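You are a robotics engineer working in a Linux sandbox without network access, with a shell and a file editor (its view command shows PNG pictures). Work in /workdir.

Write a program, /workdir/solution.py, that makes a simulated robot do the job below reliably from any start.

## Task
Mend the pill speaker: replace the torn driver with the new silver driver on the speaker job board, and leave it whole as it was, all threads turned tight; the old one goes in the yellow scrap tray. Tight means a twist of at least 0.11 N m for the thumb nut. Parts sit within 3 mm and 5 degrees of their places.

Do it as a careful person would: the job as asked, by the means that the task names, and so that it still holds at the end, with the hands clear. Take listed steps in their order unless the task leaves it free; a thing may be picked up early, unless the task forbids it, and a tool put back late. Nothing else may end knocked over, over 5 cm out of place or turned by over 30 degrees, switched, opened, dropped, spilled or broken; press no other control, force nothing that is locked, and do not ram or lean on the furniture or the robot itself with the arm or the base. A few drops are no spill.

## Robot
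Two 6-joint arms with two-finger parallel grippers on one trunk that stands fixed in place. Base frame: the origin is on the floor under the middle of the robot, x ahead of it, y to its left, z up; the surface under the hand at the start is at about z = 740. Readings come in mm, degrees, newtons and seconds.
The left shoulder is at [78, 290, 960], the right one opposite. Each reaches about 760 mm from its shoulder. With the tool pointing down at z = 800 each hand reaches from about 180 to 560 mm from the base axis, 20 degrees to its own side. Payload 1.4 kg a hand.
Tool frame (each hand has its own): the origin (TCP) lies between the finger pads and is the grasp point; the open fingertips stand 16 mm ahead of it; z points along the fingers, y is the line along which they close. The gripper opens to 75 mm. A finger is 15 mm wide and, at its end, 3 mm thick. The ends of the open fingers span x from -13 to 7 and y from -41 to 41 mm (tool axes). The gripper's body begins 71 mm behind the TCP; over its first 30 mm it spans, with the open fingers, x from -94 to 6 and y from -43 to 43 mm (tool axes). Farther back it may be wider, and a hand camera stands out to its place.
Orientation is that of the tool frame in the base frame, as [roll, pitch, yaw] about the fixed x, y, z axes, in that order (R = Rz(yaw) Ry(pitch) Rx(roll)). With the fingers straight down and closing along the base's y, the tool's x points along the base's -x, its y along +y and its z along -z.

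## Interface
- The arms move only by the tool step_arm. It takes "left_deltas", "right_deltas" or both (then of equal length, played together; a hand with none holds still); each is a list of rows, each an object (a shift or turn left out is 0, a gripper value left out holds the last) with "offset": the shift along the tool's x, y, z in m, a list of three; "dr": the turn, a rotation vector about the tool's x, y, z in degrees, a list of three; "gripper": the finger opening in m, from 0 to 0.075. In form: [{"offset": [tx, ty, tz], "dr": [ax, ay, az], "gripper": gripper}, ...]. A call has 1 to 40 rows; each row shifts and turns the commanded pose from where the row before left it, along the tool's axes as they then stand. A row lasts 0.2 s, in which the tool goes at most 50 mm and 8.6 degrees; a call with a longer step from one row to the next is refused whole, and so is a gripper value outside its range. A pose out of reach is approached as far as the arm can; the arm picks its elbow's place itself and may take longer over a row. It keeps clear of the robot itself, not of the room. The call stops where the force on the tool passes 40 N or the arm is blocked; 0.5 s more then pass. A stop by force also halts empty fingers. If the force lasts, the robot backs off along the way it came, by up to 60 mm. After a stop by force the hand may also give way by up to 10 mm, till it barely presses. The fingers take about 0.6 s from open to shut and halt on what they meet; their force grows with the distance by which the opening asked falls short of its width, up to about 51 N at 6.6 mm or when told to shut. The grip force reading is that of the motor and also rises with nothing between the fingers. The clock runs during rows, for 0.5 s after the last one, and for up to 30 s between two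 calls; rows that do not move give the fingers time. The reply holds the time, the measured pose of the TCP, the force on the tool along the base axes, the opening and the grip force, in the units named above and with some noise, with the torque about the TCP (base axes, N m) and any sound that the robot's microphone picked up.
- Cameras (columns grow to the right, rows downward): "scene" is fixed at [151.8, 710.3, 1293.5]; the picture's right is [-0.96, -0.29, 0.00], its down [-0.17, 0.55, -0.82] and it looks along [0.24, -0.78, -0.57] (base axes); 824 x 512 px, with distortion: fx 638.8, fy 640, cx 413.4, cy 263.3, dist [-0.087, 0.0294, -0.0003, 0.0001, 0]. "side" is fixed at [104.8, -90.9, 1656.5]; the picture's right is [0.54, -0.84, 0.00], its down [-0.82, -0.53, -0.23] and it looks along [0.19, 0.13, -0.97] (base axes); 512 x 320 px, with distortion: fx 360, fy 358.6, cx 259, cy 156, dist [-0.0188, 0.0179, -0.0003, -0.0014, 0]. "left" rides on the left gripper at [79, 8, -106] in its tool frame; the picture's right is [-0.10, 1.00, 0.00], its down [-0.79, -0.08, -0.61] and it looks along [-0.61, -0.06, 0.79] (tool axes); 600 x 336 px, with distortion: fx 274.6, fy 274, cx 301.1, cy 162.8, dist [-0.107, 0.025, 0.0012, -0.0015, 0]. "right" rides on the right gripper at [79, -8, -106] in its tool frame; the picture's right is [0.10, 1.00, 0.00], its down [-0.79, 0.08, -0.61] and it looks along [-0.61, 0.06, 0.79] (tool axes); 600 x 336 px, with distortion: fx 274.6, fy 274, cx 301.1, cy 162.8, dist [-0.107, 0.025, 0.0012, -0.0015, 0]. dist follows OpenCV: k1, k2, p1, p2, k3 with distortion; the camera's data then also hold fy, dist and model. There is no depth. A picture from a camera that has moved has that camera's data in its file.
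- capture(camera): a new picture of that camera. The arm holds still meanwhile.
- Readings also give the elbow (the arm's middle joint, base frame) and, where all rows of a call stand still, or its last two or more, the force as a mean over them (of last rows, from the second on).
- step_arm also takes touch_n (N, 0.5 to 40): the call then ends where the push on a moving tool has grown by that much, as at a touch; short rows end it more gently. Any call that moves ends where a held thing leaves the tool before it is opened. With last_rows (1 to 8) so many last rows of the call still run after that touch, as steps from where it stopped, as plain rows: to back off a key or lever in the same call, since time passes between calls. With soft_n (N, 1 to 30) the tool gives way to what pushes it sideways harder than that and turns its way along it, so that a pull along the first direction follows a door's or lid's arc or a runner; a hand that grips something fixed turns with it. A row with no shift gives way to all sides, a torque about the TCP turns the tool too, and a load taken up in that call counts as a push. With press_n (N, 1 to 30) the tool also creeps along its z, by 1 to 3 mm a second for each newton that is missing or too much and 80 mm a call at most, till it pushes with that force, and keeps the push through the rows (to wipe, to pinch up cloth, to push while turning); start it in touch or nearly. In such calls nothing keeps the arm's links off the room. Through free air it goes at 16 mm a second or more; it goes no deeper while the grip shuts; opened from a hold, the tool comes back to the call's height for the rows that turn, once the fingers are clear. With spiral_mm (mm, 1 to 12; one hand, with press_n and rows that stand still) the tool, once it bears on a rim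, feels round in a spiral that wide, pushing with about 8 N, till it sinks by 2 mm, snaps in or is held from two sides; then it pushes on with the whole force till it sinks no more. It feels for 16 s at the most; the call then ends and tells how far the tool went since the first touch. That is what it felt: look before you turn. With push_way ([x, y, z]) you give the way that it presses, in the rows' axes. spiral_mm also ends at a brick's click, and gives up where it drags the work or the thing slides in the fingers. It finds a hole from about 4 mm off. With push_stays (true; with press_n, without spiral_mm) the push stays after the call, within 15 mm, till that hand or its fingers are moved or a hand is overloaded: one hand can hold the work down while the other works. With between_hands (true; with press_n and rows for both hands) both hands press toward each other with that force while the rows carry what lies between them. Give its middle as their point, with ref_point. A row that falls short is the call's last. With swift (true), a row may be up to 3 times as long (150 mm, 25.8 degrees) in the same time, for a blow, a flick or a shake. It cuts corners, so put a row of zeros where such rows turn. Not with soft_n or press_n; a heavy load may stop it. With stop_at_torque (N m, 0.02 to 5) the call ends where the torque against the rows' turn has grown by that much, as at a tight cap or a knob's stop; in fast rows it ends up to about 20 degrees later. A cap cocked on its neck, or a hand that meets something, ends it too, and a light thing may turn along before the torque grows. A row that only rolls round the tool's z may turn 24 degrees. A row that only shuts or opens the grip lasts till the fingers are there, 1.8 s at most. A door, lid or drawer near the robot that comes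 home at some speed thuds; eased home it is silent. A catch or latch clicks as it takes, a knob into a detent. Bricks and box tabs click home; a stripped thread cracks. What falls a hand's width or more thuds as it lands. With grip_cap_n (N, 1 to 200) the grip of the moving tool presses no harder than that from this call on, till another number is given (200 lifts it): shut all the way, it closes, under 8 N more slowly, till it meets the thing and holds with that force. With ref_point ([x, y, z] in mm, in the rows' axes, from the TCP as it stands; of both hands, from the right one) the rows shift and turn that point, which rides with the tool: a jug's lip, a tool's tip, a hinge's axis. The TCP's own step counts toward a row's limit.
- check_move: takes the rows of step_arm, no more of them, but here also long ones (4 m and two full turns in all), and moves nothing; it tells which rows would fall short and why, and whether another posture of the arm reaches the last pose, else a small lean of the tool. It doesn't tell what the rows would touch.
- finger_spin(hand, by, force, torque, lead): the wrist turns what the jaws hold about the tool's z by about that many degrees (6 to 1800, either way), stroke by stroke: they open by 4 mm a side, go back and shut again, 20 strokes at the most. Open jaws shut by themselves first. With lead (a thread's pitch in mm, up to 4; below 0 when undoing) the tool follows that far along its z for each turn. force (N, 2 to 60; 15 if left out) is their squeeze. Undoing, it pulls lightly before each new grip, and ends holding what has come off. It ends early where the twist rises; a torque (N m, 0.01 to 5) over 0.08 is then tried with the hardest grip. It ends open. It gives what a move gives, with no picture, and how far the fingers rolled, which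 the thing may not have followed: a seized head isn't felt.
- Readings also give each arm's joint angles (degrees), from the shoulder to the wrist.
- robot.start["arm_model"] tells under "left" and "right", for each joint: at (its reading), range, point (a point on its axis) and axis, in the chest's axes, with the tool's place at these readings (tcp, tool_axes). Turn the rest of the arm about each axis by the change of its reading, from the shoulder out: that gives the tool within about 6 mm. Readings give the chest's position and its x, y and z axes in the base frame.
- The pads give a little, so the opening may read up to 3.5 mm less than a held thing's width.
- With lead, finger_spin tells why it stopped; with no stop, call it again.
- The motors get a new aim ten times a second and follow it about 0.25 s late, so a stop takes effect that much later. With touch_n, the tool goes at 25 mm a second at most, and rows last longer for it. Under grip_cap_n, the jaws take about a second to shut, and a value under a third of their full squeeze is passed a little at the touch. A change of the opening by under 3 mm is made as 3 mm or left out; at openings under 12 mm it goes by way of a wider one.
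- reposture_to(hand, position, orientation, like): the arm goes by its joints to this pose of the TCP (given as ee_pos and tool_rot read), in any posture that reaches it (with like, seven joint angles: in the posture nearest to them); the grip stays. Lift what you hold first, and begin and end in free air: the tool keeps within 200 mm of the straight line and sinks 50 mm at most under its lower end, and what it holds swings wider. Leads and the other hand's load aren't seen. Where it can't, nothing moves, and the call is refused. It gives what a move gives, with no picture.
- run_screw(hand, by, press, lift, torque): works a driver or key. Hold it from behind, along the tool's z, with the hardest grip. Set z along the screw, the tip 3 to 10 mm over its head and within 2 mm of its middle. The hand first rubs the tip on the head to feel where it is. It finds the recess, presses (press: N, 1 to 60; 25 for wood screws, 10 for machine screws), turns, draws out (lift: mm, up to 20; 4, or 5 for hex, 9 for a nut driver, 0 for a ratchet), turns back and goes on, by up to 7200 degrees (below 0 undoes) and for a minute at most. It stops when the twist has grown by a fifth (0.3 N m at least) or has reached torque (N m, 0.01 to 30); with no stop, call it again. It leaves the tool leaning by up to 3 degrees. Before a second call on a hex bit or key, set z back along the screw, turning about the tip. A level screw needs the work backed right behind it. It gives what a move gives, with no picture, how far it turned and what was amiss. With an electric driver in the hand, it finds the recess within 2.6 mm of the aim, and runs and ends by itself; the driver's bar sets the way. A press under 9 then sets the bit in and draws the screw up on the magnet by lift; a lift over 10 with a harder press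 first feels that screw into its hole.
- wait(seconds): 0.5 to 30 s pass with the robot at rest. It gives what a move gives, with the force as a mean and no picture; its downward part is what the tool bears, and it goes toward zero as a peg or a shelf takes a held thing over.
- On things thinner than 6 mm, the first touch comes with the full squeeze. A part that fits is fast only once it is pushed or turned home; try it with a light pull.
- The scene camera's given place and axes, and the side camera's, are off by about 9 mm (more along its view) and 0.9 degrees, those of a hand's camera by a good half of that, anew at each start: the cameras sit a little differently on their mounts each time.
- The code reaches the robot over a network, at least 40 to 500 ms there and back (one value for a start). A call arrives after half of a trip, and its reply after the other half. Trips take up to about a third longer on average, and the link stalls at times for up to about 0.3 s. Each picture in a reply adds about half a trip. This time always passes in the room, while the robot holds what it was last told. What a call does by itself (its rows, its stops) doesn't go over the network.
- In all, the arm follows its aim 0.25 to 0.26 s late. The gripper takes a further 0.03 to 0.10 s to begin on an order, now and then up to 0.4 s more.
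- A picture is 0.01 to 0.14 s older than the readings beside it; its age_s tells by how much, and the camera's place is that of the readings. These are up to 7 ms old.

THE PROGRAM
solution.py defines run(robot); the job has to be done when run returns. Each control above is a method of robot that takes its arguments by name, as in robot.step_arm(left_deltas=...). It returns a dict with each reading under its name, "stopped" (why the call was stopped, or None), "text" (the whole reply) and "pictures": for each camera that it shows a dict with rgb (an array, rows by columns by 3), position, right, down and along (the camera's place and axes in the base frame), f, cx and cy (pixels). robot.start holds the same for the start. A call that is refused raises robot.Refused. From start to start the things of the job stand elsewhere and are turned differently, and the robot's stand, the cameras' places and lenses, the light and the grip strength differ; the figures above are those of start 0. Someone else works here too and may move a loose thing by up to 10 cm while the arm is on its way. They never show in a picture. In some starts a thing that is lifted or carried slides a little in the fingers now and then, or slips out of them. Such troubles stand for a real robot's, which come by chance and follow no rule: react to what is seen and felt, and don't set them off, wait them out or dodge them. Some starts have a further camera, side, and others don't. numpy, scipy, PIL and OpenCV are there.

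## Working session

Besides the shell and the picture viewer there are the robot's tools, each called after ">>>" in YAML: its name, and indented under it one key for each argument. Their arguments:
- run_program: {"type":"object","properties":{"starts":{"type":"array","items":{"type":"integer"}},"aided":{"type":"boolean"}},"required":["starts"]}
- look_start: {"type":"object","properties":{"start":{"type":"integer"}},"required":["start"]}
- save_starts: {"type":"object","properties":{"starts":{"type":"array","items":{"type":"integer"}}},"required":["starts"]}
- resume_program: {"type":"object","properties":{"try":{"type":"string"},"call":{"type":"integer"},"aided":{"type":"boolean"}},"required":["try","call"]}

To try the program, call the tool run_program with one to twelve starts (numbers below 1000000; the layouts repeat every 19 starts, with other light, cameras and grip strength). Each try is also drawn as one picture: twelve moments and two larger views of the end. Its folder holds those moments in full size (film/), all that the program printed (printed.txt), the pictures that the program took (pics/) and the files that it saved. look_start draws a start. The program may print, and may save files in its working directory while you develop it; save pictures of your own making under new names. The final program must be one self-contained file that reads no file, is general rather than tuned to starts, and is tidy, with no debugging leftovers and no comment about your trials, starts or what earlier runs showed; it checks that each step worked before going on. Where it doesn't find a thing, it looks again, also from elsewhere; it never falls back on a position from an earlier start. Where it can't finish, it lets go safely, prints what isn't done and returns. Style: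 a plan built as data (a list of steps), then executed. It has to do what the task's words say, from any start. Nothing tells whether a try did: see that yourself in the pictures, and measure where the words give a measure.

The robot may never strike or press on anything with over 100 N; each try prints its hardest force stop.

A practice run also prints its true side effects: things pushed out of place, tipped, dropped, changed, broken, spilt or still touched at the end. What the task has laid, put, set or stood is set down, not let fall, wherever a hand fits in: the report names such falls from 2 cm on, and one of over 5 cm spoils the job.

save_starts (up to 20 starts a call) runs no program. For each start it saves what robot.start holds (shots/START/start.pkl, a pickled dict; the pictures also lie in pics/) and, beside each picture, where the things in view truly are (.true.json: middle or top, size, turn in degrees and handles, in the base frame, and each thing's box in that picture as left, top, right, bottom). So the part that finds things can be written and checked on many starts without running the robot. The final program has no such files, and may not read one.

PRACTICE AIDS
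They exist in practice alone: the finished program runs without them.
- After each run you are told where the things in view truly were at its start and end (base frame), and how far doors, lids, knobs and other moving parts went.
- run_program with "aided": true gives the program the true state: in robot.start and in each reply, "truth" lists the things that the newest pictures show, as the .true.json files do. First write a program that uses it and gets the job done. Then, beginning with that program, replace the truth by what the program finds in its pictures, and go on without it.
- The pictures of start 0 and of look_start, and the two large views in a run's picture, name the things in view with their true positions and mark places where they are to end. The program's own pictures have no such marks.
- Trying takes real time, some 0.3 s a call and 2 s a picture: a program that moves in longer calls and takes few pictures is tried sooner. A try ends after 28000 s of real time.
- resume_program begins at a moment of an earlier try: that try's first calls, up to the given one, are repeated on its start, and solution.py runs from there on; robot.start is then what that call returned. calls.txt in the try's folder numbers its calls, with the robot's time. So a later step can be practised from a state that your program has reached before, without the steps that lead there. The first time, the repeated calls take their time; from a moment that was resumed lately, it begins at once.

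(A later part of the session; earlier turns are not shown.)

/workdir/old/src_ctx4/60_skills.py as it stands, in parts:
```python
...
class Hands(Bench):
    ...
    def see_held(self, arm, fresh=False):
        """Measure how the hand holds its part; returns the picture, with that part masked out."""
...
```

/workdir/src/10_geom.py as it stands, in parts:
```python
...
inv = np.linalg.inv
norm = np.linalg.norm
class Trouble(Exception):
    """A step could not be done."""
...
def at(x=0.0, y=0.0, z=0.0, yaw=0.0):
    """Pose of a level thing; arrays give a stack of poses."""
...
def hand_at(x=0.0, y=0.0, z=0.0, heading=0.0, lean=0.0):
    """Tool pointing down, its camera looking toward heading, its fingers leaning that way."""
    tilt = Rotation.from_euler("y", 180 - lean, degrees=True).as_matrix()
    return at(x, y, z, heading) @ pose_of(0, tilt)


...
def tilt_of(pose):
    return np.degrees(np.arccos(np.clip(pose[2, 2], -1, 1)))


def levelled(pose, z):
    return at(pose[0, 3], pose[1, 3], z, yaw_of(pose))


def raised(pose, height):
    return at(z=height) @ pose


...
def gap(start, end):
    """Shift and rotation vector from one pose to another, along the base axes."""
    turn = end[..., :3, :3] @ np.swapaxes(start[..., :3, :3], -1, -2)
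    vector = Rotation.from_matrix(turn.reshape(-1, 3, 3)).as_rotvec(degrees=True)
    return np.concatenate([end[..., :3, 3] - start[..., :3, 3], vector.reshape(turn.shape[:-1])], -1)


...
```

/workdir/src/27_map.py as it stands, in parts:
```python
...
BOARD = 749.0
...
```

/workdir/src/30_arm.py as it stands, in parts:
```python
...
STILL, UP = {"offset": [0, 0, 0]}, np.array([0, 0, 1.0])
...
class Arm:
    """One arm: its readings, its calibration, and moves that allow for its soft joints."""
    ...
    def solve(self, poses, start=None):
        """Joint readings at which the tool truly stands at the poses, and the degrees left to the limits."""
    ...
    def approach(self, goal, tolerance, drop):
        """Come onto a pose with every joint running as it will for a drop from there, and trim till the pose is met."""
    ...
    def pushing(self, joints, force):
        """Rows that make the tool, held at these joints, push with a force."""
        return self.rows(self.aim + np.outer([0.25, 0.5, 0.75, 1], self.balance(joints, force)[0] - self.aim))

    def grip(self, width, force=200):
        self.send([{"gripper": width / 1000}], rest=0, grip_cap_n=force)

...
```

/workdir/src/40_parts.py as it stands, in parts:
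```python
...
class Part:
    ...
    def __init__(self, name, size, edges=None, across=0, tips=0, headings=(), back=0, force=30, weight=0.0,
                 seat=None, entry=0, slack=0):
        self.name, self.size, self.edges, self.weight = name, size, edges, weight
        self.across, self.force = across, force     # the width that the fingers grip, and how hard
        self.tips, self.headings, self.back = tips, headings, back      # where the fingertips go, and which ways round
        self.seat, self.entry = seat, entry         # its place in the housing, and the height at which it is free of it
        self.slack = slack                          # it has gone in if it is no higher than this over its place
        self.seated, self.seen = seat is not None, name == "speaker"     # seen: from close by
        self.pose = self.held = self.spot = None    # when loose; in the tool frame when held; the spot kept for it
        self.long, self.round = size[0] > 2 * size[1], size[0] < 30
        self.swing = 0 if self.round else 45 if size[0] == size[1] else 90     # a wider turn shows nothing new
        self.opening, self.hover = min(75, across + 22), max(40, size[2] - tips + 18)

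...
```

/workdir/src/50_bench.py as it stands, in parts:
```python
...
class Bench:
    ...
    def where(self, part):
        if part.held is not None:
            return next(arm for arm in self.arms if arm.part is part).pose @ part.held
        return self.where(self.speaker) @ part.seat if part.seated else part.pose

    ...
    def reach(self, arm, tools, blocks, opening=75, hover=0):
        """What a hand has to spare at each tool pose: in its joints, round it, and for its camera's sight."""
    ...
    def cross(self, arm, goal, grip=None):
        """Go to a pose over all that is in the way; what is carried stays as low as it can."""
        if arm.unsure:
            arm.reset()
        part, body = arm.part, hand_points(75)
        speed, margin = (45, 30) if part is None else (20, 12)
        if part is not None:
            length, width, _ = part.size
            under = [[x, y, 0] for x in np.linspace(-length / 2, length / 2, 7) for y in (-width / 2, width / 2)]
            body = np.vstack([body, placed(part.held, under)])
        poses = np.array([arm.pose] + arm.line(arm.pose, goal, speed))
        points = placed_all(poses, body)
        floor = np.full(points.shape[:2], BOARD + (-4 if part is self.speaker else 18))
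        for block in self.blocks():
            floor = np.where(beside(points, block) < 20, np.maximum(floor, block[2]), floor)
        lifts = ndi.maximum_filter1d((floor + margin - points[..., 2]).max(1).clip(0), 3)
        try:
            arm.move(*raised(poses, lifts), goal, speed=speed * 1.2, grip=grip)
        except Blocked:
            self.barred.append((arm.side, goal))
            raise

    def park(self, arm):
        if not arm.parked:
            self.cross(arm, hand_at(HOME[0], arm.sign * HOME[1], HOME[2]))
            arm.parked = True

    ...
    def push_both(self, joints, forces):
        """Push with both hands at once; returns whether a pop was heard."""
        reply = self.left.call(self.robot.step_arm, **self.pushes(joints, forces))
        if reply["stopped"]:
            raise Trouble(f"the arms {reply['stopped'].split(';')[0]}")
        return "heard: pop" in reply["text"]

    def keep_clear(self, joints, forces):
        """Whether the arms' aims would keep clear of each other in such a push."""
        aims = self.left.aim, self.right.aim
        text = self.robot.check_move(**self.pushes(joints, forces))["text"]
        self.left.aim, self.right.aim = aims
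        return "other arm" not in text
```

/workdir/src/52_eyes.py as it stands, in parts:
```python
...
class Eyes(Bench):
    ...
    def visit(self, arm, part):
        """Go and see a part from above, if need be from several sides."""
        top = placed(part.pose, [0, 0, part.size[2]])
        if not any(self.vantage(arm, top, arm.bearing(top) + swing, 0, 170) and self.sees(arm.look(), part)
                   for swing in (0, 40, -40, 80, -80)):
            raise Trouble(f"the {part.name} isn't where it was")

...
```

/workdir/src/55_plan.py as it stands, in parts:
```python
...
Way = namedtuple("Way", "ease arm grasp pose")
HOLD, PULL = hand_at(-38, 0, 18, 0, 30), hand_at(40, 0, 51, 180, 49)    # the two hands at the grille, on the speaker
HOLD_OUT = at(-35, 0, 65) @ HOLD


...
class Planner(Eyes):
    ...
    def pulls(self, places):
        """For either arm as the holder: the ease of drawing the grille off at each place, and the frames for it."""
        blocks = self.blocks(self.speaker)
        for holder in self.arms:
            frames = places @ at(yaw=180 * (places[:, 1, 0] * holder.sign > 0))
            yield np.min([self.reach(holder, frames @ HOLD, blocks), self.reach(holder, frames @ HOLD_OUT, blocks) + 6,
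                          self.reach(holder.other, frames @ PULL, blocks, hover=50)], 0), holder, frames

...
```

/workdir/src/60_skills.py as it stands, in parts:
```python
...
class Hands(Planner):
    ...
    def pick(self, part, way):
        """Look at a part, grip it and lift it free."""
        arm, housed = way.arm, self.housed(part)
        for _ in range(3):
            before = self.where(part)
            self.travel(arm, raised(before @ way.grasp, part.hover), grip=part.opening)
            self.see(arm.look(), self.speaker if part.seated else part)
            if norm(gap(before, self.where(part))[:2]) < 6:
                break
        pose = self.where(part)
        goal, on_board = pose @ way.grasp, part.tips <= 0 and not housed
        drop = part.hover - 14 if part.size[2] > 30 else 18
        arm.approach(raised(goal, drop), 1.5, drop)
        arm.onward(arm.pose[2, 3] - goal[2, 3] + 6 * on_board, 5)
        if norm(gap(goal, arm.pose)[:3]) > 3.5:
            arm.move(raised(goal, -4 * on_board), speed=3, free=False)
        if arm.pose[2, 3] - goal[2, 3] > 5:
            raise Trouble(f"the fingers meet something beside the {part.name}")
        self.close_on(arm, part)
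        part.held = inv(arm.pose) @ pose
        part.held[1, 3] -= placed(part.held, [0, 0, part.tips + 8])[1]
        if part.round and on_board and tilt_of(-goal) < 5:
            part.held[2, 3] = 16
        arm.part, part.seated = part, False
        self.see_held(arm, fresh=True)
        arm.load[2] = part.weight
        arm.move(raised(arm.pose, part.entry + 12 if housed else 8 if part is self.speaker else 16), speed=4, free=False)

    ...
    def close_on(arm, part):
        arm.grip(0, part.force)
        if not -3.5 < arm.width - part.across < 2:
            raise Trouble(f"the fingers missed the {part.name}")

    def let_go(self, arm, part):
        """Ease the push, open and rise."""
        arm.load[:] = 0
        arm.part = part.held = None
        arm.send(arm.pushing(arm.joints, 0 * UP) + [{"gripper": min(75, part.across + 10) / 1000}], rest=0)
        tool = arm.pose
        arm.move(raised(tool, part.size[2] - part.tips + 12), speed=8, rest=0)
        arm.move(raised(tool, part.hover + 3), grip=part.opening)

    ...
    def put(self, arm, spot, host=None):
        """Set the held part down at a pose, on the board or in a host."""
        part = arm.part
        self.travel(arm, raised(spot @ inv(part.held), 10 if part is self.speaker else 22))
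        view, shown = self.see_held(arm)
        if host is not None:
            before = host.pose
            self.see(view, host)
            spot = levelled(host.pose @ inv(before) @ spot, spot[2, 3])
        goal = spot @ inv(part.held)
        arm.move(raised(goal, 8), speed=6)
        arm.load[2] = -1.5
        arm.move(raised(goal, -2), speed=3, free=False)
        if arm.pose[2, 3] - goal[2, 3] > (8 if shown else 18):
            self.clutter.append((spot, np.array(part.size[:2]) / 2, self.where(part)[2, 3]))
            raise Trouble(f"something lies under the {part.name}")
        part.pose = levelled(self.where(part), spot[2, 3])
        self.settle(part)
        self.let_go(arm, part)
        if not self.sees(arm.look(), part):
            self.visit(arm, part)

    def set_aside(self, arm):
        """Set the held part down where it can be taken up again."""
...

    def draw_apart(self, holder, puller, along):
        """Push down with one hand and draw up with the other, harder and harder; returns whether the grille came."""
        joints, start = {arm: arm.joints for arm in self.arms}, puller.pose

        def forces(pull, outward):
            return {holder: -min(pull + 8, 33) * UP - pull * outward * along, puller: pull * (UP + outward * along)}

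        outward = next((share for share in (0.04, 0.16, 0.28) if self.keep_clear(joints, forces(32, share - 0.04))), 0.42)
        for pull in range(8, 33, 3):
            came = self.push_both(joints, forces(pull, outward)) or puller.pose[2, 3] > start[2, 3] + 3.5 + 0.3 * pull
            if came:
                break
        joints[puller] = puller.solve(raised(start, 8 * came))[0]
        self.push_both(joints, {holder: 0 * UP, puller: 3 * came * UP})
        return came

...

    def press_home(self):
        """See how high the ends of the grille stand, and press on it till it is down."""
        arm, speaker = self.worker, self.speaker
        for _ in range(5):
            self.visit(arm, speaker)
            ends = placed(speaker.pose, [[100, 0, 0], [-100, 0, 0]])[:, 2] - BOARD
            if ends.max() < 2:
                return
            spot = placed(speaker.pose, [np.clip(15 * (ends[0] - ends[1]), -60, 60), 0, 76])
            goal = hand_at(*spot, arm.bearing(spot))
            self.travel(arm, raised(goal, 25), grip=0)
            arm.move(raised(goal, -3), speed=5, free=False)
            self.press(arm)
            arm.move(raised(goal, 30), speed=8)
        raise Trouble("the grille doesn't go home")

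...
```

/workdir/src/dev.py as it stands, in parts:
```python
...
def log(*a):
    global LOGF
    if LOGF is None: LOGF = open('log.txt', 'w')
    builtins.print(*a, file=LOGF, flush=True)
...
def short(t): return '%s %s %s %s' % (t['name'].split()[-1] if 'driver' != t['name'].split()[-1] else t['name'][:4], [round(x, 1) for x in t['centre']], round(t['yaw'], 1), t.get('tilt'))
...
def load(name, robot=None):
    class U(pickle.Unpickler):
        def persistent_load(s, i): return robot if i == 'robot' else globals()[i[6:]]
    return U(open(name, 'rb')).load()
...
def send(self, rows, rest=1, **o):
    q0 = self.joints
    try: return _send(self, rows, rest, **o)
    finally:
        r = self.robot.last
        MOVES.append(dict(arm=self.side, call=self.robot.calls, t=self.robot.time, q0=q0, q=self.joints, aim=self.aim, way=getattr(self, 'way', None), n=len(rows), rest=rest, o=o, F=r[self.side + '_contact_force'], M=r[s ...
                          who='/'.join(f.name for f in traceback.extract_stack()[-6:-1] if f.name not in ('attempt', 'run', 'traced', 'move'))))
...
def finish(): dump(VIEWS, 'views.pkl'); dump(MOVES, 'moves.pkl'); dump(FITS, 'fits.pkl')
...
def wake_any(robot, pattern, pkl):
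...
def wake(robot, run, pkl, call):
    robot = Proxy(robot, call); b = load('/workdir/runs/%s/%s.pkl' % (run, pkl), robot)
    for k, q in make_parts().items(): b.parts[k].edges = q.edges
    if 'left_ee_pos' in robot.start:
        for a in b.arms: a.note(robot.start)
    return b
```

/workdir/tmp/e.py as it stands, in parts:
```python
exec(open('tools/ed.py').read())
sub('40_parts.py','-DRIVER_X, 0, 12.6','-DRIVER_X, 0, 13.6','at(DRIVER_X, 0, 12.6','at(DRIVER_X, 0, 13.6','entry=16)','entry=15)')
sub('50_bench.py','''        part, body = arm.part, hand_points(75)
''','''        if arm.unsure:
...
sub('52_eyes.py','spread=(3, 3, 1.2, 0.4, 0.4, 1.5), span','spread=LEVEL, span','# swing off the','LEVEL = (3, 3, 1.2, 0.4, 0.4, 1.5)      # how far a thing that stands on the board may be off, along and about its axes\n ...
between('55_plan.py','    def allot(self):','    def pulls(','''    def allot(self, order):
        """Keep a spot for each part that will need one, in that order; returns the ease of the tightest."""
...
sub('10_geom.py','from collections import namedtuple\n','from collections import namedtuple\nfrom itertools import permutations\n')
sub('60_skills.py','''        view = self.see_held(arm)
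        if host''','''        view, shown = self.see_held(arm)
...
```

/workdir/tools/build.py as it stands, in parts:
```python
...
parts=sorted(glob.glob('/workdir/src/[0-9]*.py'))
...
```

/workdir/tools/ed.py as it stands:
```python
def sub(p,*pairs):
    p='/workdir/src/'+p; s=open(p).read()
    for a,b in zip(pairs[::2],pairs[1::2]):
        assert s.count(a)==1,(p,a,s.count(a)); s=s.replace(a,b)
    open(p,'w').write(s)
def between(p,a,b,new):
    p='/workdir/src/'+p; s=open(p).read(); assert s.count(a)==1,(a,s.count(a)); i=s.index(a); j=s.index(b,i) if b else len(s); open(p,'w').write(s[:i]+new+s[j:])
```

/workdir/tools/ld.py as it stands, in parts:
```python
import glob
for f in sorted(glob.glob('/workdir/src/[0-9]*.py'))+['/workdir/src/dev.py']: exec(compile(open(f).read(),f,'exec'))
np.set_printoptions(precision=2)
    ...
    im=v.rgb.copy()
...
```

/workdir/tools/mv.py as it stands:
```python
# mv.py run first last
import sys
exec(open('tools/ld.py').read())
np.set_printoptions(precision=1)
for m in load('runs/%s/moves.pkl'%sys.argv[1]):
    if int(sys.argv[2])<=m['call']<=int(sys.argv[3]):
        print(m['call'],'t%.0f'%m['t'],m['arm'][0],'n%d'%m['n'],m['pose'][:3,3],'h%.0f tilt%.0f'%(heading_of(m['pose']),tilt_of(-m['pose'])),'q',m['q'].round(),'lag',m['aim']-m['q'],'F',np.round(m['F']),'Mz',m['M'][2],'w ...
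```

View /workdir/tmp/a.png

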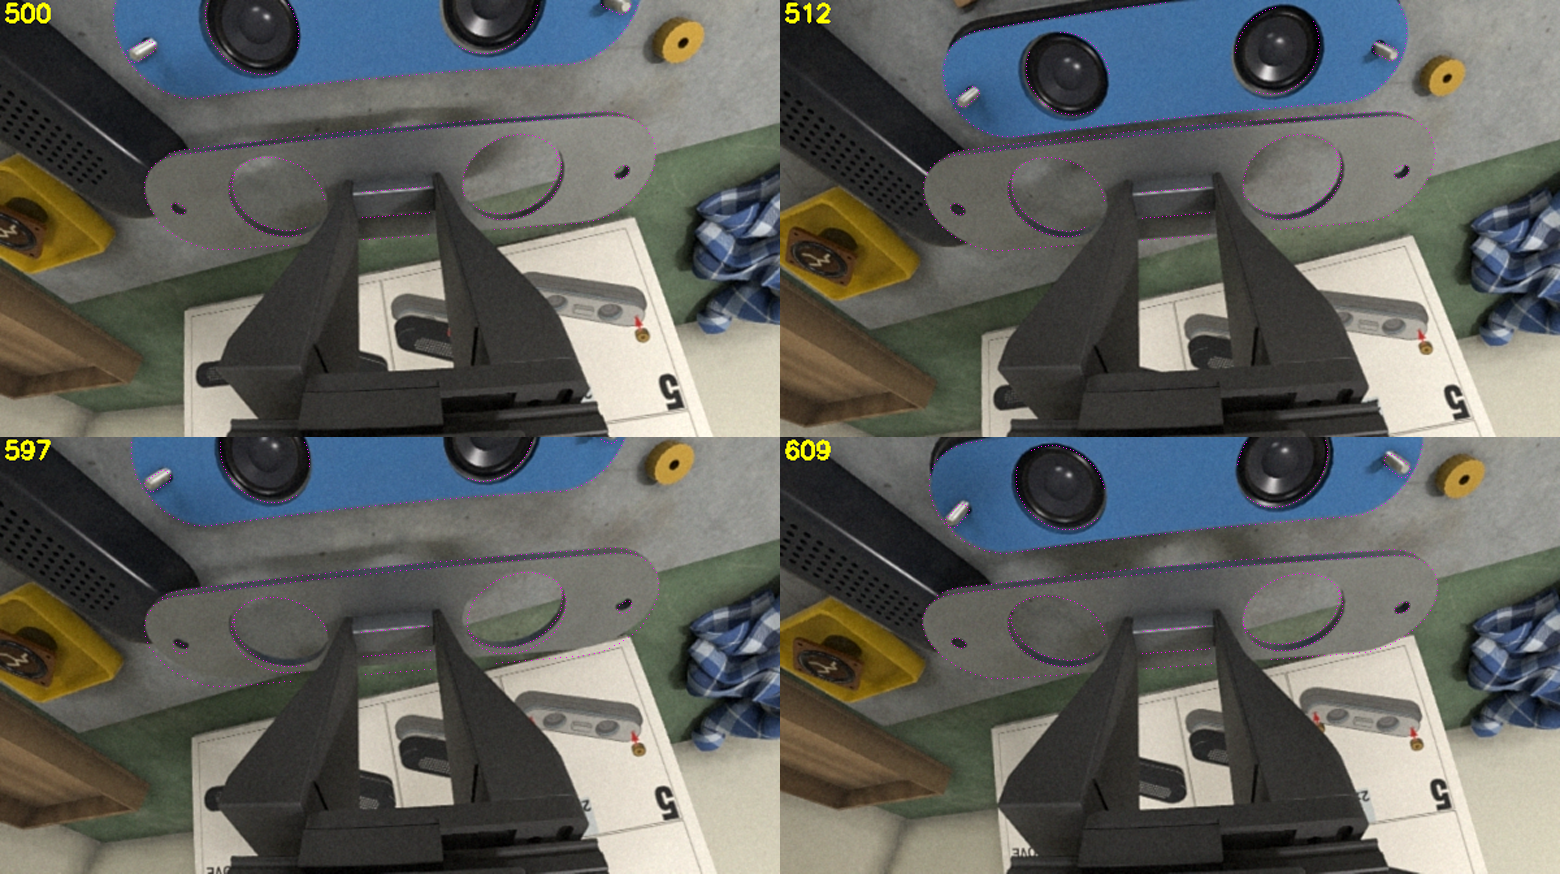

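```bash
cd /workdir && python tools/mv.py 045_start6 170 196 | cut -c1-170 | tr -s ' ' | grep -B2 -A2 "stroke" | head -12; for s in 8 9 12; do echo == $s; grep -n -B3 -A12 "TROUBLE" runs/045_start$s/log.txt | grep -v "T: \|reset\| cal \|blocked\|-> True" | cut -c1-150 | tr -s ' ' | tail -n +1 | head -42; done
```

```text
170 t420 l n15 [507.1 293.5 814.1] h-109 tilt0 q [ 6. 45. 80. 56. 89. -104.] lag [-0.2 -1.6 0.3 -0.4 -0.1 -1. ] F [ 7. -1. -1.] Mz 0.04 w 35.7 unscrew/swing_ba
172 t425 l n15 [507.4 291.4 814.9] h106 tilt0 q [ -4. 45. 80. 56. 89. 100.] lag [ 0.4 -1.3 0. -0.1 -0. 2. ] F [ 6. 1. -1.] Mz -0.06 w 18.9 unscrew/stroke 
173 t430 l n15 [506.2 293.7 813.5] h-108 tilt0 q [ 6. 45. 81. 56. 89. -104.] lag [-0.2 -1.6 0.2 -0.3 -0.2 -1.3] F [ 6. -1. -1.] Mz 0.05 w 35.7 unscrew/swing_ba
175 t435 l n15 [507.4 292.3 814.5] h106 tilt1 q [ -5. 45. 79. 57. 89. 100.] lag [ 0.6 -1.8 0.7 -0.9 -0. 2. ] F [ 5. 2. -1.] Mz -0.08 w 19.9 unscrew/stroke 
176 t439 l n15 [506.1 293. 814.6] h-108 tilt0 q [ 6. 45. 80. 56. 89. -104.] lag [-0.3 -1.9 0.7 -0.6 -0.3 -1.3] F [ 7. -0. -2.] Mz 0.05 w 35.9 unscrew/swing_ba
178 t444 l n15 [506.2 293.2 815.3] h107 tilt1 q [ -4. 45. 80. 57. 89. 100.] lag [ 0.6 -1.2 -0.2 -0.6 -0.5 1.7] F [ 6. 2. -1.] Mz -0.1 w 18.9 unscrew/stroke 
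179 t449 l n15 [504.3 293. 814.7] h-108 tilt0 q [ 6. 44. 81. 56. 89. -104.] lag [-0.2 -1.5 0.1 -0.1 -0.3 -1. ] F [ 7. -1. -2.] Mz 0.05 w 35.7 unscrew/swing_ba
181 t454 l n15 [506.4 293.9 816.2] h106 tilt1 q [ -5. 45. 79. 58. 89. 100.] lag [ 0.7 -1.5 0.4 -1.4 -0.6 2. ] F [6. 2. 0.] Mz -0.14 w 19.7 unscrew/stroke 
182 t458 l n15 [504.3 292.4 814.8] h-108 tilt0 q [ 6. 44. 81. 56. 89. -104.] lag [-0.4 -1.5 0.1 -0.1 -0.4 -1.4] F [ 8. -2. -2.] Mz 0.09 w 35.7 unscrew/swing_ba
184 t463 l n15 [506.6 294.1 816.2] h106 tilt1 q [ -5. 46. 78. 59. 90. 100.] lag [ 0.8 -1.6 0.6 -1.8 -0.9 2.1] F [6. 2. 0.] Mz -0.11 w 18.7 unscrew/stroke 
185 t467 l n15 [503.5 293.8 816.3] h-108 tilt0 q [ 6. 44. 82. 56. 89. -104.] lag [-0.3 -1.4 0.1 -0.2 -0.4 -1.3] F [ 7. -1. -1.] Mz 0.04 w 35.7 unscrew/swing_ba
187 t472 l n15 [506.8 293.2 817.3] h107 tilt1 q [ -4. 46. 78. 59. 90. 100.] lag [ 0.7 -1.2 -0.1 -1.4 -1. 1.8] F [ 6. 3. -0.] Mz -0.06 w 19.9 unscrew/stroke 
== 8
55- c136 r speaker [365.4 -92.4 748.8] 89.5 d [-0.9 0.2 -0.2 -0.2 -0. 0.1] ag 0.00
56- ! 145 check_move None ['every row is in reach']
59- regroup c150 t301
60- search c156 t309 speaker
61- c159 r speaker [365.6 -97.7 750.5] 88.8 d [ 0.2 -5.3 1.5 0.8 -0.2 -0.7] ag 0.00
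63- search c159 t319 new driver
65- survey c162 t323
66- reallot c183 t351
67- -> 9.188816817956933 cpu 2.6
68- pull_grille c183 t351
69- c185 r speaker [365.2 -95.8 750.7] 89.0 d [-0.4 1.9 1.7 1. -0. 0.2] ag 0.00
70- ! 195 check_move None ['every row is in reach']
--
258- c541 r first nut [366.3 -1. 797.3] 88.4 d [0.3 0.9 0. 0. 0. 0. ] ag 0.79
259- c544 r first nut [367.3 -0.3 796.8] 88.4 d [ 1.1 0.6 -0. 0. 0. 0. ] ag 0.93
260- ! 545 step_arm stopped in row 9 (right hand): the held thing left the tool; the commanded pose is now the measured one ['stopped in row 9 (righ
261: TROUBLE the right arm stopped in row 9 (right hand): the held thing left the tool @ put_in:1889/screw:1809/stroke:1729/send:2060/send:659
262- regroup c545 t1110
263- search c549 t1114 speaker
265- search c551 t1116 grille
266- c554 l grille [386.9 86.2 749.1] 135.0 d [-0.7 1.9 0.1 0.2 0.3 0.2] ag 0.00
268- search c554 t1122 torn driver
270- survey c557 t1129
271- reallot c579 t1160
272- -> 20 cpu 0.0
273- screw c579 t1160 first nut
--
310- insert c737 t1378 right [ 0. 0. 22.] 0
311- c739 r grille (held) [305.1 -77.1 820.6] 86.2 d [-0.1 0. -0. -0. 0.2 -0. ] ag 0.00
312- c739 r speaker NONE [354.8 -89.7 749.4] 80.2 d [-12.7 0.1 0.4 0.1 -0. -6.1] ag 0.16
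313: TROUBLE the speaker isn't where it was @ put_in:1892/fit:1623/insert:1602/see:1211
314- regroup c739 t1382
316- put c742 t1384 right [343.5 98.5 749. ] 0
317- c744 r grille (held) [344.2 97.7 771.6] -0.3 d [ 0.2 -0. -0.2 -0.1 -0.2 -0.1] ag 0.00
318- c750 r grille [344.4 99.6 750.2] 0.2 d [-0.4 0.1 1.2 0.1 0.3 -0. ] ag 0.00
320- search c750 t1398 speaker
322- search c754 t1404 grille
323- c757 l grille [346.2 98.3 749.2] 0.0 d [ 1.9 -1.4 0.2 0. 0.1 -0.2] ag 0.00
325- search c757 t1411 torn driver
== 9
145- c300 l torn driver (held) [337.3 180.9 762.6] 89.2 d [ 0.1 -1.1 1.2 -0.1 0.2 0.2] ag 0.83
146- put c301 t639 left [264.6 -33.2 753. ] 122 tray
147- ! 302 step_arm stopped in row 6 (left hand): the held thing left the tool; the commanded pose is now the measured one ['stopped in row 6 (left 
148: TROUBLE the left arm stopped in row 6 (left hand): the held thing left the tool @ scrap:1882/put:1524/travel:929/cross:948/move:678/send:2060/
149- regroup c302 t642
150- search c305 t644 speaker
152- search c307 t647 grille
153- c310 r grille [ 326.4 -114.3 746.5] 44.4 d [-3.1 -1.5 -2.5 -0.3 0.4 -0.1] ag 0.00
155- search c310 t653 first nut
157- search c313 t658 second nut
159- search c315 t660 plate
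== 12
232- pick c463 t950 first nut left ease 20
233- c466 l first nut [508.2 271.4 748.6] -27.9 d [ 0.3 9.5 -0.2 -0. -0. 0.1] ag 1.00
234- c468 l first nut NONE [521.3 270.6 748.6] -27.9 d [13.1 -0.8 0. 0. 0. 0. ] ag 0.00
235: TROUBLE the first nut isn't where it was @ screw:1805/start_nut:1790/fetch:1559/pick:1480/see:1211
236- regroup c468 t956
238- search c472 t960 speaker
240- search c474 t962 grille
241- c476 l grille [517.1 84.3 749. ] 92.3 d [-0.6 -3. -0. -0.1 -0. -0.4] ag 0.00
243- search c476 t966 first nut
245- search c480 t971 torn driver
247- survey c483 t977
```

```bash
cd /workdir && sed -n '/^==== s11/,/^==== s15/p' runs/045_start8/log.txt | grep -v "reset\|reallot\| -> \| nut  \[" | cut -c1-260 | tr -s ' ' | head -50; grep -A3 -B3 "fell short" runs/045_start6/log.txt | cut -c1-150;  python tools/mv.py 045_start6 187 197 | cut -c1-170 | tr -s ' '
```

```text
==== s11 call 360 t 723 cpu 71
# put the new driver in
 fit c360 t723 new driver
 pick c360 t723 new driver left ease 20
 c363 l new driver [356.1 247.7 750. ] 63.0 d [ 0.9 -0. 0.4 0. -0. 0.2] ag 0.86
 c368 l new driver (held) [355.1 249. 750.5] 64.3 d [ 0.4 0.6 0.5 -0.1 -0.5 1.2] ag 0.91
 put c369 t740 left [258.5 83.5 749. ] 60
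 c371 l new driver (held) [255.5 81.2 773.7] 59.8 d [-0.1 -0.5 0.8 -0.3 -0.4 -0.1] ag 0.77
 c377 l new driver [257.2 86. 749.7] 59.6 d [-0.9 2.1 0.7 0. -0. -0.5] ag 0.91
 T: housing [362.0, -93.0, 776.0] -90.0 0; silv [258.0, 85.0, 762.0] 60.0 0; silv [362.0, -141.0, 775.0] -90.0 0; gasket [343.0, -292.0, 751.0] -180.0 0; plate [434.0, -141.0, 755.0] -90.0 0; nut [320.0, 42.0, 754.0] 138.0 0; grille [388.0, 84.0, 768.0] -45
 pick c377 t752 new driver right ease 16
 c380 r new driver [255. 85.7 749.9] 59.8 d [-2.2 -0.3 0.1 -0. 0. 0.2] ag 0.95
 c385 r new driver (held) [253.9 85. 749.8] 60.0 d [-0.6 0.3 0.2 0.3 -0.1 0.2] ag 0.78
 insert c386 t769 right [47.8 0. 13.6] 90
 c388 r new driver (held) [299.3 -33.7 826.3] 179.7 d [-0.1 -0.5 0.2 -0.8 0.3 0.5] ag 0.84
 c388 r speaker [360. -92.4 748.4] 89.4 d [-0.7 0.5 -0.6 -0.1 0. 0.1] ag 0.85
 c394 r new driver (held) [361.1 -45.7 781.6] 177.6 d [ 0. -1.2 1.9 0.2 -0. -1.6] ag 0.60
 c400 r new driver [360.5 -44.7 762.8] 179.7 d [-0.1 -0.1 0.9 0.7 -0.3 0.3] ag 0.84
 T: housing [362.0, -93.0, 776.0] -90.0 0; silv [362.0, -45.0, 775.0] -180.0 0; silv [362.0, -141.0, 775.0] -90.0 0; plate [434.0, -141.0, 755.0] -90.0 0; nut [320.0, 42.0, 754.0] 138.0 0; grille [388.0, 84.0, 768.0] -45.0 0; torn [253.0, -122.0, 766.0] 144
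==== s12 call 400 t 793 cpu 73
# put the gasket back
 fit c400 t793 gasket
 pick c400 t793 gasket right ease 16
 c402 r gasket [ 344.2 -292.4 749.3] -0.1 d [1.7 1.8 0.2 0.1 0.4 0.3] ag 0.85
 c407 r gasket (held) [ 342.9 -293.4 749.8] -0.2 d [-1.2 -0.4 0.7 0.8 0.1 -0.2] ag 0.81
 insert c408 t808 right [ 0. 0. 35.7] 0
 c410 r gasket (held) [299.2 -82.9 824.2] 89.4 d [ 0.3 -0.2 0.9 0.1 0.4 -0.1] ag 0.65
 c410 r speaker [360.5 -93.8 748.6] 89.5 d [ 0.5 -1.3 -0.4 -0.1 0. 0.2] ag 0.80
 c417 r gasket (held) [360.5 -93.5 805.2] 89.6 d [-0.2 -0.5 -1.1 0.5 -0.1 0. ] ag 0.72
 c423 r gasket [360.1 -93.3 786.4] 89.5 d [-0.5 0.4 2.2 0. 0.6 -0. ] ag 0.80
 T: housing [362.0, -93.0, 776.0] -90.0 0; silv [362.0, -45.0, 775.0] -180.0 0; silv [362.0, -141.0, 775.0] -90.0 0; gasket [361.0, -94.0, 789.0] -90.0 3; plate [434.0, -141.0, 755.0] -90.0 0; nut [320.0, 42.0, 754.0] 138.0 0; grille [388.0, 84.0, 768.0] -4
==== s13 call 423 t 835 cpu 76
# put the clamp plate back
 fit c423 t835 plate
 pick c423 t835 plate right ease 20
 c425 r plate [ 434.6 -142.1 748.9] 90.1 d [ 0.9 0.7 -0.3 0.1 -0.1 -0.2] ag 0.59
 c430 r plate (held) [ 434.3 -142.9 748.6] 90.3 d [-0.4 -0.3 -0.2 -0.2 -0.4 0.1] ag 0.77
 insert c431 t850 right [ 0. 0. 40.7] 0
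 c433 r plate (held) [401.8 -93.5 824.5] 89.6 d [ 0.1 0.2 0.1 -0.1 -0.9 -0. ] ag 0.78
 c433 r speaker [361.7 -92.3 749.9] 89.6 d [ 1.2 1.4 0.9 0. -0. 0.1] ag 0.60
 c438 r plate (held) [361.5 -92.2 808.2] 89.6 d [ 0.1 0.1 -0. 0. 0. -0. ] ag 0.79
 c444 r plate [360.7 -92.8 790.5] 89.7 d [-1. -0.4 -0.1 0.3 -2.9 0. ] ag 0.80
 T: housing [362.0, -93.0, 776.0] -90.0 0; silv [362.0, -45.0, 775.0] -180.0 0; silv [362.0, -141.0, 775.0] -90.0 0; gasket [361.0, -94.0, 789.0] -90.0 3; plate [362.0, -93.0, 798.0] -90.0 3; nut [320.0, 42.0, 754.0] 138.0 0; grille [388.0, 84.0, 768.0] -45
==== s14 call 444 t 871 cpu 79
# screw the second thumb nut tight
 screw c444 t871 second nut
 start_nut c444 t871 second nut
 pick c444 t871 second nut right ease 17
 c452 r second nut (held) [317.2 43.3 748. ] 30.0 d [-0.1 0.3 -0. -0. -0. -0. ] ag 0.76
 insert c453 t889 right [-92.8 0. 50. ] -59
      c183 l first nut  [505.5 293.6 797.8] 75.1 d [-0.4  0.2 -0.   0.   0.   0. ] ag 0.96
      c186 l first nut  [505.3 293.9 798.3] 75.1 d [-0.2  0.3  0.   0.   0.   0. ] ag 0.91
   ! 188 step_arm None ["left hand out of reach, approached as far as the arm can: row 1 (row 1: the arm can't take that pose from this posture; short
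   TROUBLE the left arm fell short of its rows  @ take_out:1865/unscrew:1785/swing_back:1752/stroke:1729/send:2060/send:662
  regroup c188 t474
      c190 reset right lag [-0.1  0.4  0.   0.2 -0.  -0.4]
  search c192 t480 speaker
187 t472 l n15 [506.8 293.2 817.3] h107 tilt1 q [ -4. 46. 78. 59. 90. 100.] lag [ 0.7 -1.2 -0.1 -1.4 -1. 1.8] F [ 6. 3. -0.] Mz -0.06 w 19.9 unscrew/stroke 
188 t474 l n15 [506.6 292.6 817.1] h107 tilt2 q [ -4. 46. 78. 59. 90. 101.] lag [0. 0. 0. 0. 0. 0.] F [-1. -0. 0.] Mz 0.03 w 35.9 unscrew/swing_back/stroke 
190 t477 l n1 [506.5 293.7 817.2] h107 tilt2 q [ -4. 46. 78. 59. 90. 101.] lag [ 0.1 0. -0. -0. -0. 0.1] F [ 1. 0. -0.] Mz -0.02 w 50.0 free_hands/grip 
192 t480 l n4 [508.1 293.5 840.8] h107 tilt1 q [ -4. 44. 75. 63. 90. 101.] lag [ 0.1 -1.5 -1. 0.6 0. 0.1] F [ 0. -0. -3.] Mz 0.03 w 50.0 free_hands/rise 
193 t485 l n21 [450.5 209.5 918.1] h-13 tilt0 q [13. 42. 60. 79. 89. -2.] lag [ 0.2 -1.9 -0.5 0. -0.3 -0.7] F [ 3. -0. -1.] Mz 0.09 w 75.0 vantage/travel/cross 
195 t489 l n8 [393.9 33.6 893.1] h-39 tilt8 q [38. 40. 69. 64. 89. -3.] lag [-0.1 0.9 -0.4 -0.9 0.7 -0.4] F [-7. 4. -2.] Mz 0.06 w 75.0 vantage/travel/cross 
197 t493 l n9 [386.5 245.7 882.4] h-10 tilt0 q [ 9. 27. 94. 61. 89. -2.] lag [ 0.2 -1.4 0.7 0.2 -0.4 -0.4] F [ 5. -1. -0.] Mz 0.05 w 75.0 vantage/travel/cross 
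```

```bash
cd /workdir && for r in runs/034_start2 runs/034_start4 runs/045_start{6,7,8,9,12}; do echo == $r; sed -n '/^==== s12/,/^==== s14/p' $r/log.txt | grep "wiggle\|[lr] gasket  \[\|[lr] plate  \[\|T:" | sed -E 's/.*T:.*(housing [^;]*).*(gasket [^;]*).*/   \1 \2/' | awk '!/ (gasket|plate)  \[/ || / 7[89][0-9]\.[0-9 ]?\]/' | cut -c1-120 | tr -s ' ' | head -8; done; grep "! 188" runs/045_start6/log.txt | cut -c1-400; grep -h "out of reach" runs/04[25]*/log.txt | cut -c1-230 | head
```

```text
== runs/034_start2
 c405 l gasket [398. 148. 790.] 105.6 d [-1.7 -2.1 5.8 4.5 0.6 1.8] ag 0.60
 c475 l gasket [398.4 150.9 794.8] 105.3 d [ 0.6 0.5 0.6 0.2 0.2 -0.3] ag 0.85
 c491 l gasket [399.9 150.2 792. ] 104.5 d [ 0. -0.9 7.7 5.7 0.9 0.5] ag 0.74
 c561 l gasket [399.5 150.9 795.3] 104.5 d [ 0.1 0.3 0.3 0.1 0.2 -1. ] ag 0.96
 c580 l gasket [401.3 152.5 786.8] 103.9 d [ 1.3 1.5 2.5 0.5 1.1 -0.2] ag 0.82
 housing [401.0, 148.0, 776.0] -76.0 0 gasket [401.0, 149.0, 789.0] -76.0 1
 c600 l plate [402.5 152.3 789.3] 103.8 d [ 0.4 0.2 -1.6 0.1 -0.7 0.1] ag 0.63
 housing [401.0, 148.0, 776.0] -76.0 0 gasket [401.0, 149.0, 787.0] -76.0 0
== runs/034_start4
 c515 l gasket [294.8 193.5 787.3] 88.6 d [-1.7 -0. 3. 0.6 1.2 -0.4] ag 0.86
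 housing [293.0, 194.0, 776.0] -91.0 0 gasket [293.0, 195.0, 789.0] -91.0 1
 c537 l plate [294.1 193.1 790.7] 88.5 d [-1. -1.6 -0.9 -0.9 -0.9 -0.5] ag 0.68
 housing [293.0, 194.0, 776.0] -91.0 0 gasket [293.0, 194.0, 789.0] -91.0 1
== runs/045_start6
 c403 l gasket [481.4 202.3 787. ] 76.1 d [ 0. -0.6 3.6 -1. -1.8 -0.3] ag 0.89
 c468 l gasket [481.2 202.9 785.9] 76.4 d [ 1.5 3.7 0.6 -0.3 0.1 -0. ] ag 0.73
 c488 l gasket [481.9 203. 786. ] 76.4 d [ 0.6 0.3 2.3 -0.1 -1.2 -0.1] ag 0.89
 housing [481.0, 203.0, 776.0] -104.0 0 gasket [480.0, 202.0, 789.0] -104.0 1
 c506 wiggle 0.0 dz 0.2
 c507 wiggle 1.2 dz -0.1
 c508 wiggle 2.2 dz 0.3
 c509 wiggle 3.2 dz -0.3
== runs/045_start7
 c345 wiggle 0.0 dz -0.1
 c346 wiggle 1.2 dz -0.2
 c347 wiggle 2.2 dz -0.2
 c348 wiggle 3.2 dz -2.0
 c358 wiggle 0.0 dz -0.0
 c359 wiggle 1.2 dz -0.2
 c360 wiggle 2.2 dz 0.0
 c361 wiggle 3.2 dz -0.8
== runs/045_start8
 c423 r gasket [360.1 -93.3 786.4] 89.5 d [-0.5 0.4 2.2 0. 0.6 -0. ] ag 0.80
 housing [362.0, -93.0, 776.0] -90.0 0 gasket [361.0, -94.0, 789.0] -90.0 3
 c444 r plate [360.7 -92.8 790.5] 89.7 d [-1. -0.4 -0.1 0.3 -2.9 0. ] ag 0.80
 housing [362.0, -93.0, 776.0] -90.0 0 gasket [361.0, -94.0, 789.0] -90.0 3
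== runs/045_start9
 c407 l gasket [336.5 131.7 786.7] 89.0 d [0.9 1.3 2.9 0.8 1. 0.2] ag 0.92
 housing [334.0, 131.0, 776.0] -91.0 0 gasket [334.0, 131.0, 789.0] -91.0 3
 c426 l plate [335.6 131.6 790.6] 89.0 d [-0.2 0.3 0.2 -0.3 -3.3 -0.1] ag 0.63
 housing [334.0, 131.0, 776.0] -91.0 0 gasket [334.0, 131.0, 789.0] -91.0 3
== runs/045_start12
 c354 wiggle 0.0 dz 0.5
 c355 wiggle 1.2 dz -3.8
 c356 wiggle 2.2 dz -4.8
 c361 l gasket [413.4 221.2 786.3] 92.7 d [ 0.4 -0.8 2.4 1.7 0.7 0.2] ag 0.86
 housing [413.0, 225.0, 776.0] -87.0 0 gasket [413.0, 224.0, 787.0] -87.0 0
 c380 wiggle 0.0 dz 0.9
 c381 wiggle 1.2 dz -0.0
 c382 wiggle 2.2 dz 0.3
   ! 188 step_arm None ["left hand out of reach, approached as far as the arm can: row 1 (row 1: the arm can't take that pose from this posture; short by 0.0 mm and 3.0 degrees)"]
   ! 144 step_arm None ['left hand out of reach, approached as far as the arm can: row 28 (row 28: the arm would meet the other arm; short by 16.0 mm and 0.0 degrees)']
   ! 145 step_arm None ['left hand out of reach, approached as far as the arm can: row 7 (row 7: the arm would meet the other arm; short by 4.0 mm and 0.0 degrees)']
   ! 189 step_arm None ['left hand out of reach, approached as far as the arm can: row 27 (row 27: the arm would meet the other arm; short by 10.0 mm and 4.0 degrees)']
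   ! 188 step_arm None ["left hand out of reach, approached as far as the arm can: row 1 (row 1: the arm can't take that pose from this posture; short by 0.0 mm and 3.0 degrees)"]
```

```bash
cd /workdir
for s in 7 9 12; do grep "T:" runs/045_start$s/log.txt | tail -7 | sed -E 's/; (grille|torn)[^;]*//g' | cut -c1-300 | tr -s ' ' | sed -n '2p;4p;5p' ; echo; done
python - <<'E'
exec(open('tools/ed.py').read())
sub('55_plan.py', '''HOLD, PULL = hand_at(-38, 0, 18, 0, 30), hand_at(40, 0, 51, 180, 49)    # the two hands at the grille, on the speaker
HOLD_OUT = at(-35, 0, 65) @ HOLD
''', '''# The two hands at the grille, in the speaker's frame: as close together as they can be, and farther apart.
STANCES = [(hand_at(-38 - 3 * k, 0, 18, 0, 30), hand_at(40 + 3 * k, 0, 51, 180, 49 + 2 * k)) for k in range(4)]
(HOLD, PULL), HOLD_OUT = STANCES[0], at(-35, 0, 65)
''', "self.reach(holder, frames @ HOLD_OUT, blocks) + 6,", "self.reach(holder, frames @ HOLD_OUT @ HOLD, blocks) + 6,")
sub('40_parts.py', '''        self.long, self.round =''', '''        self.sag = 0.0                              # when held, an end may hang so much lower than is known
        self.long, self.round =''')
sub('50_bench.py', '''            under = [[x, y, 0] for x''', '''            under = [[x, y, -part.sag] for x''',
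'''        if reply["stopped"]:
            raise Trouble(f"the arms {reply['stopped'].split(';')[0]}")
        return "heard: pop" in reply["text"]
''', '''        popped = "heard: pop" in reply["text"]
        if reply["stopped"] and not popped:
            raise Trouble(f"the arms {reply['stopped'].split(';')[0]}")
        return popped
''')
between('60_skills.py', "    def draw_apart(", "    def press_home(", '''    def stance(self, holder, frame):
        """The poses of the holding and the pulling hand, and the share of outward pull, that keep the arms apart."""
        puller = holder.other
        for hold, pull in STANCES:
            joints = {holder: holder.solve(frame @ hold)[0], puller: puller.solve(frame @ raised(pull, 30))[0]}
            if self.keep_clear(joints, self.apart(holder, 12, 0 * UP)):
                joints[puller] = puller.solve(frame @ pull)[0]
                for share in (0.04, 0.16, 0.28):
                    if self.keep_clear(joints, self.apart(holder, 32, (share - 0.04) * frame[:3, 0])):
                        return hold, pull, share
        return *STANCES[-1], 0.4

    @staticmethod
    def apart(holder, pull, outward):
        """The forces of both hands for a pull on the grille."""
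        return {holder: -min(pull + 8, 33) * UP - pull * outward, holder.other: pull * (UP + outward)}

    def draw_apart(self, holder, outward):
        """Push down with one hand and draw up with the other, harder and harder, till the grille comes."""
        puller = holder.other
        joints, start = {arm: arm.joints for arm in self.arms}, puller.pose
        for pull in range(8, 33, 3):
            popped = self.push_both(joints, self.apart(holder, pull, outward))
            jump = puller.pose[2, 3] - start[2, 3]
            if popped or jump > 5 + 0.3 * pull:
                joints[puller] = puller.joints if jump > 15 else puller.solve(raised(start, 15))[0]
                self.push_both(joints, {holder: -12 * UP, puller: 2 * UP})
                holder.grip(75)
                holder.send(holder.pushing(joints[holder], 0 * UP))
                return
        self.push_both(joints, {arm: 0 * UP for arm in self.arms})
        raise Trouble("the grille doesn't come off")

    def pull_grille(self):
        """One hand keeps the housing down while the other draws the grille off; returns that arm."""
        grille, (_, holder, _) = self.grille, self.pull()
        puller = holder.other
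        self.visit(self.worker, self.speaker)
        frame = levelled(self.pull()[2], BOARD)
        self.park(self.worker)
        hold, pull, share = self.stance(holder, frame)
        for arm, over, pose in ((holder, HOLD_OUT @ hold, frame @ hold), (puller, raised(pull, 40), frame @ pull)):
            self.cross(arm, frame @ over, grip=75)
            arm.approach(frame @ raised(over, -8), 2, 30)
            arm.move(pose, speed=10, free=False)
            if norm(gap(pose, arm.pose)[:3]) > 7:
                raise Trouble("the fingers meet something beside the speaker")
        for arm in (holder, puller):
            self.close_on(arm, grille)
        before = puller.pose
        self.draw_apart(holder, share * frame[:3, 0])
        # The grille's far end is kept down by the other hand, so it turns in the fingers as far as these spring up.
        jump = max(0, puller.pose[2, 3] - before[2, 3])
        holder.move(frame @ HOLD_OUT @ hold, speed=12, free=False)
        self.park(holder)
        puller.load[2] = grille.weight
        for height in (20 + jump, 50 + 1.4 * jump):
            puller.move(raised(before, height), speed=6, free=False)
            if puller.pose[2, 3] < before[2, 3] + height - 9:
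                puller.move(before, speed=4, free=False)
                raise Trouble("the housing comes up with the grille")
        grille.held, grille.seated, grille.sag = inv(before) @ self.where(grille), False, 1.4 * jump + 1
        puller.part = grille
        return puller

''')
sub('60_skills.py', '''raised(spot @ inv(part.held), 10 if part is self.speaker else 22))
        view, shown = self.see_held(arm)
''', '''raised(spot @ inv(part.held), 10 if part is self.speaker else 22 + part.sag))
        view, shown = self.see_held(arm)
''', '''        arm.move(raised(goal, 8), speed=6)
        arm.load[2] = -1.5
''', '''        if part.sag:    # in a light grip, it levels itself as it comes down
            arm.grip(0, 15)
        arm.move(raised(goal, 8), speed=6, free=not part.sag)
        arm.load[2] = -1.5
''', '''        arm.part = part.held = None
        arm.send(arm.pushing''', '''        arm.part, part.held, part.sag = None, None, 0.0
        arm.send(arm.pushing''',
'''        arm.part, part.seated = part, False
''', '''        arm.part, part.seated, part.sag = part, False, 0.0
''')
sub('60_skills.py', '''        arm.part, part.held, part.sag = None, None, 0.0
        arm.send(arm.pushing''', '''        arm.part = part.held = None
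        arm.send(arm.pushing''')
sub('dev.py', "b.parts[k].edges = q.edges", "b.parts[k].edges = q.edges; b.parts[k].__dict__.setdefault('sag', 0.0)")
E
cat > exp/e27.py <<'E'
def run(robot):
    b = wake_any(robot, '045*', 's04'); robot = b.robot
    def show(what):
        rep = robot.capture(camera='scene')
        log(what, *[x for a in b.arms for x in (a.side[0], a.pose[:3, 3], 'lean %.1f' % tilt_of(-a.pose), 'f%.0f' % robot.last[a.side + '_finger_force'])], *[short(t) for t in robot.truth if 'pill' in t['name']])
    push = b.push_both
    def pb(joints, forces):
        pop = push(joints, forces)
        if pop or b.popped: b.popped = True; show('push')
        return pop
    b.push_both = pb; b.popped = False
    mv = Arm.move
    def move(self, *a, **k):
        try: mv(self, *a, **k)
        finally:
            if b.popped: show('move ' + self.side[0])
    Arm.move = move
    try:
        b.set_aside(b.pull_grille()); print('done')
    except Trouble as e: print(e)
    del b.push_both; finish()
E
python tools/build.py exp/e27.py
```

```text
 T: housing [375.0, 89.0, 776.0] -93.0 0; silv [377.0, 137.0, 775.0] 178.0 0; silv [373.0, 41.0, 775.0] -93.0 0; gasket [375.0, 90.0, 790.0] -93.0 0; plate [448.0, 61.0, 755.0] -90.0 0
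 T: housing [371.0, 87.0, 776.0] -95.0 0; silv [376.0, 135.0, 775.0] 176.0 0; silv [367.0, 39.0, 775.0] -96.0 0; gasket [371.0, 88.0, 787.0] -95.0 0; plate [372.0, 88.0, 796.0] -95.0 0; nut [362.0, -5.0, 799.0] 37.0 0
 T: housing [373.0, 90.0, 776.0] -97.0 0; silv [379.0, 138.0, 775.0] 174.0 0; silv [368.0, 42.0, 775.0] -97.0 0; gasket [373.0, 90.0, 787.0] -96.0 0; plate [374.0, 91.0, 796.0] -97.0 0; nut [384.0, 183.0, 799.0] 56.0 0; nut [362.0, -2.0, 799.0] 35.0 0

 T: housing [334.0, 131.0, 776.0] -91.0 0; silv [336.0, 178.0, 775.0] -91.0 0; silv [334.0, 82.0, 775.0] -91.0 0; gasket [334.0, 131.0, 789.0] -91.0 3; plate [334.0, 130.0, 798.0] -91.0 3; nut [293.0, 378.0, 754.0] 71.0 0; nut [351.0, 396.0, 754.0] -33.0 0
 T: housing [331.0, 132.0, 776.0] -93.0 0; silv [334.0, 180.0, 775.0] -93.0 0; silv [329.0, 84.0, 775.0] -93.0 0; gasket [332.0, 132.0, 787.0] -93.0 0; plate [332.0, 131.0, 796.0] -93.0 0; nut [336.0, 225.0, 799.0] -59.0 0; nut [325.0, 39.0, 799.0] 70.0 0
 T: housing [331.0, 132.0, 776.0] -93.0 0; silv [335.0, 180.0, 775.0] -93.0 0; silv [329.0, 84.0, 775.0] -93.0 0; gasket [332.0, 132.0, 787.0] -93.0 0; plate [332.0, 131.0, 796.0] -93.0 0

 T: housing [413.0, 225.0, 776.0] -87.0 0; silv [410.0, 272.0, 775.0] -177.0 0; silv [415.0, 176.0, 775.0] -86.0 0; gasket [413.0, 224.0, 787.0] -87.0 0; plate [413.0, 226.0, 796.0] -87.0 0; nut [507.0, 261.0, 754.0] 84.0 0; nut [342.0, -120.0, 754.0] 38.0 0
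 T: housing [407.0, 226.0, 776.0] -88.0 0; silv [405.0, 274.0, 775.0] -177.0 0; silv [410.0, 178.0, 775.0] -87.0 0; gasket [408.0, 225.0, 787.0] -88.0 0; plate [408.0, 227.0, 796.0] -88.0 0; nut [404.0, 319.0, 799.0] -143.0 0; nut [411.0, 133.0, 799.0] 50.0 0
 T: housing [407.0, 225.0, 776.0] -88.0 0; silv [405.0, 273.0, 775.0] -177.0 0; silv [409.0, 177.0, 775.0] -87.0 0; gasket [407.0, 225.0, 787.0] -88.0 0; plate [407.0, 226.0, 796.0] -88.0 0; nut [403.0, 318.0, 799.0] -143.0 0; nut [411.0, 133.0, 799.0] 50.0 0
```

```bash
cd /workdir && grep -c "def stance" solution.py && python -c "import ast;ast.parse(open('solution.py').read())" && echo ok
```

```text
1
ok
```

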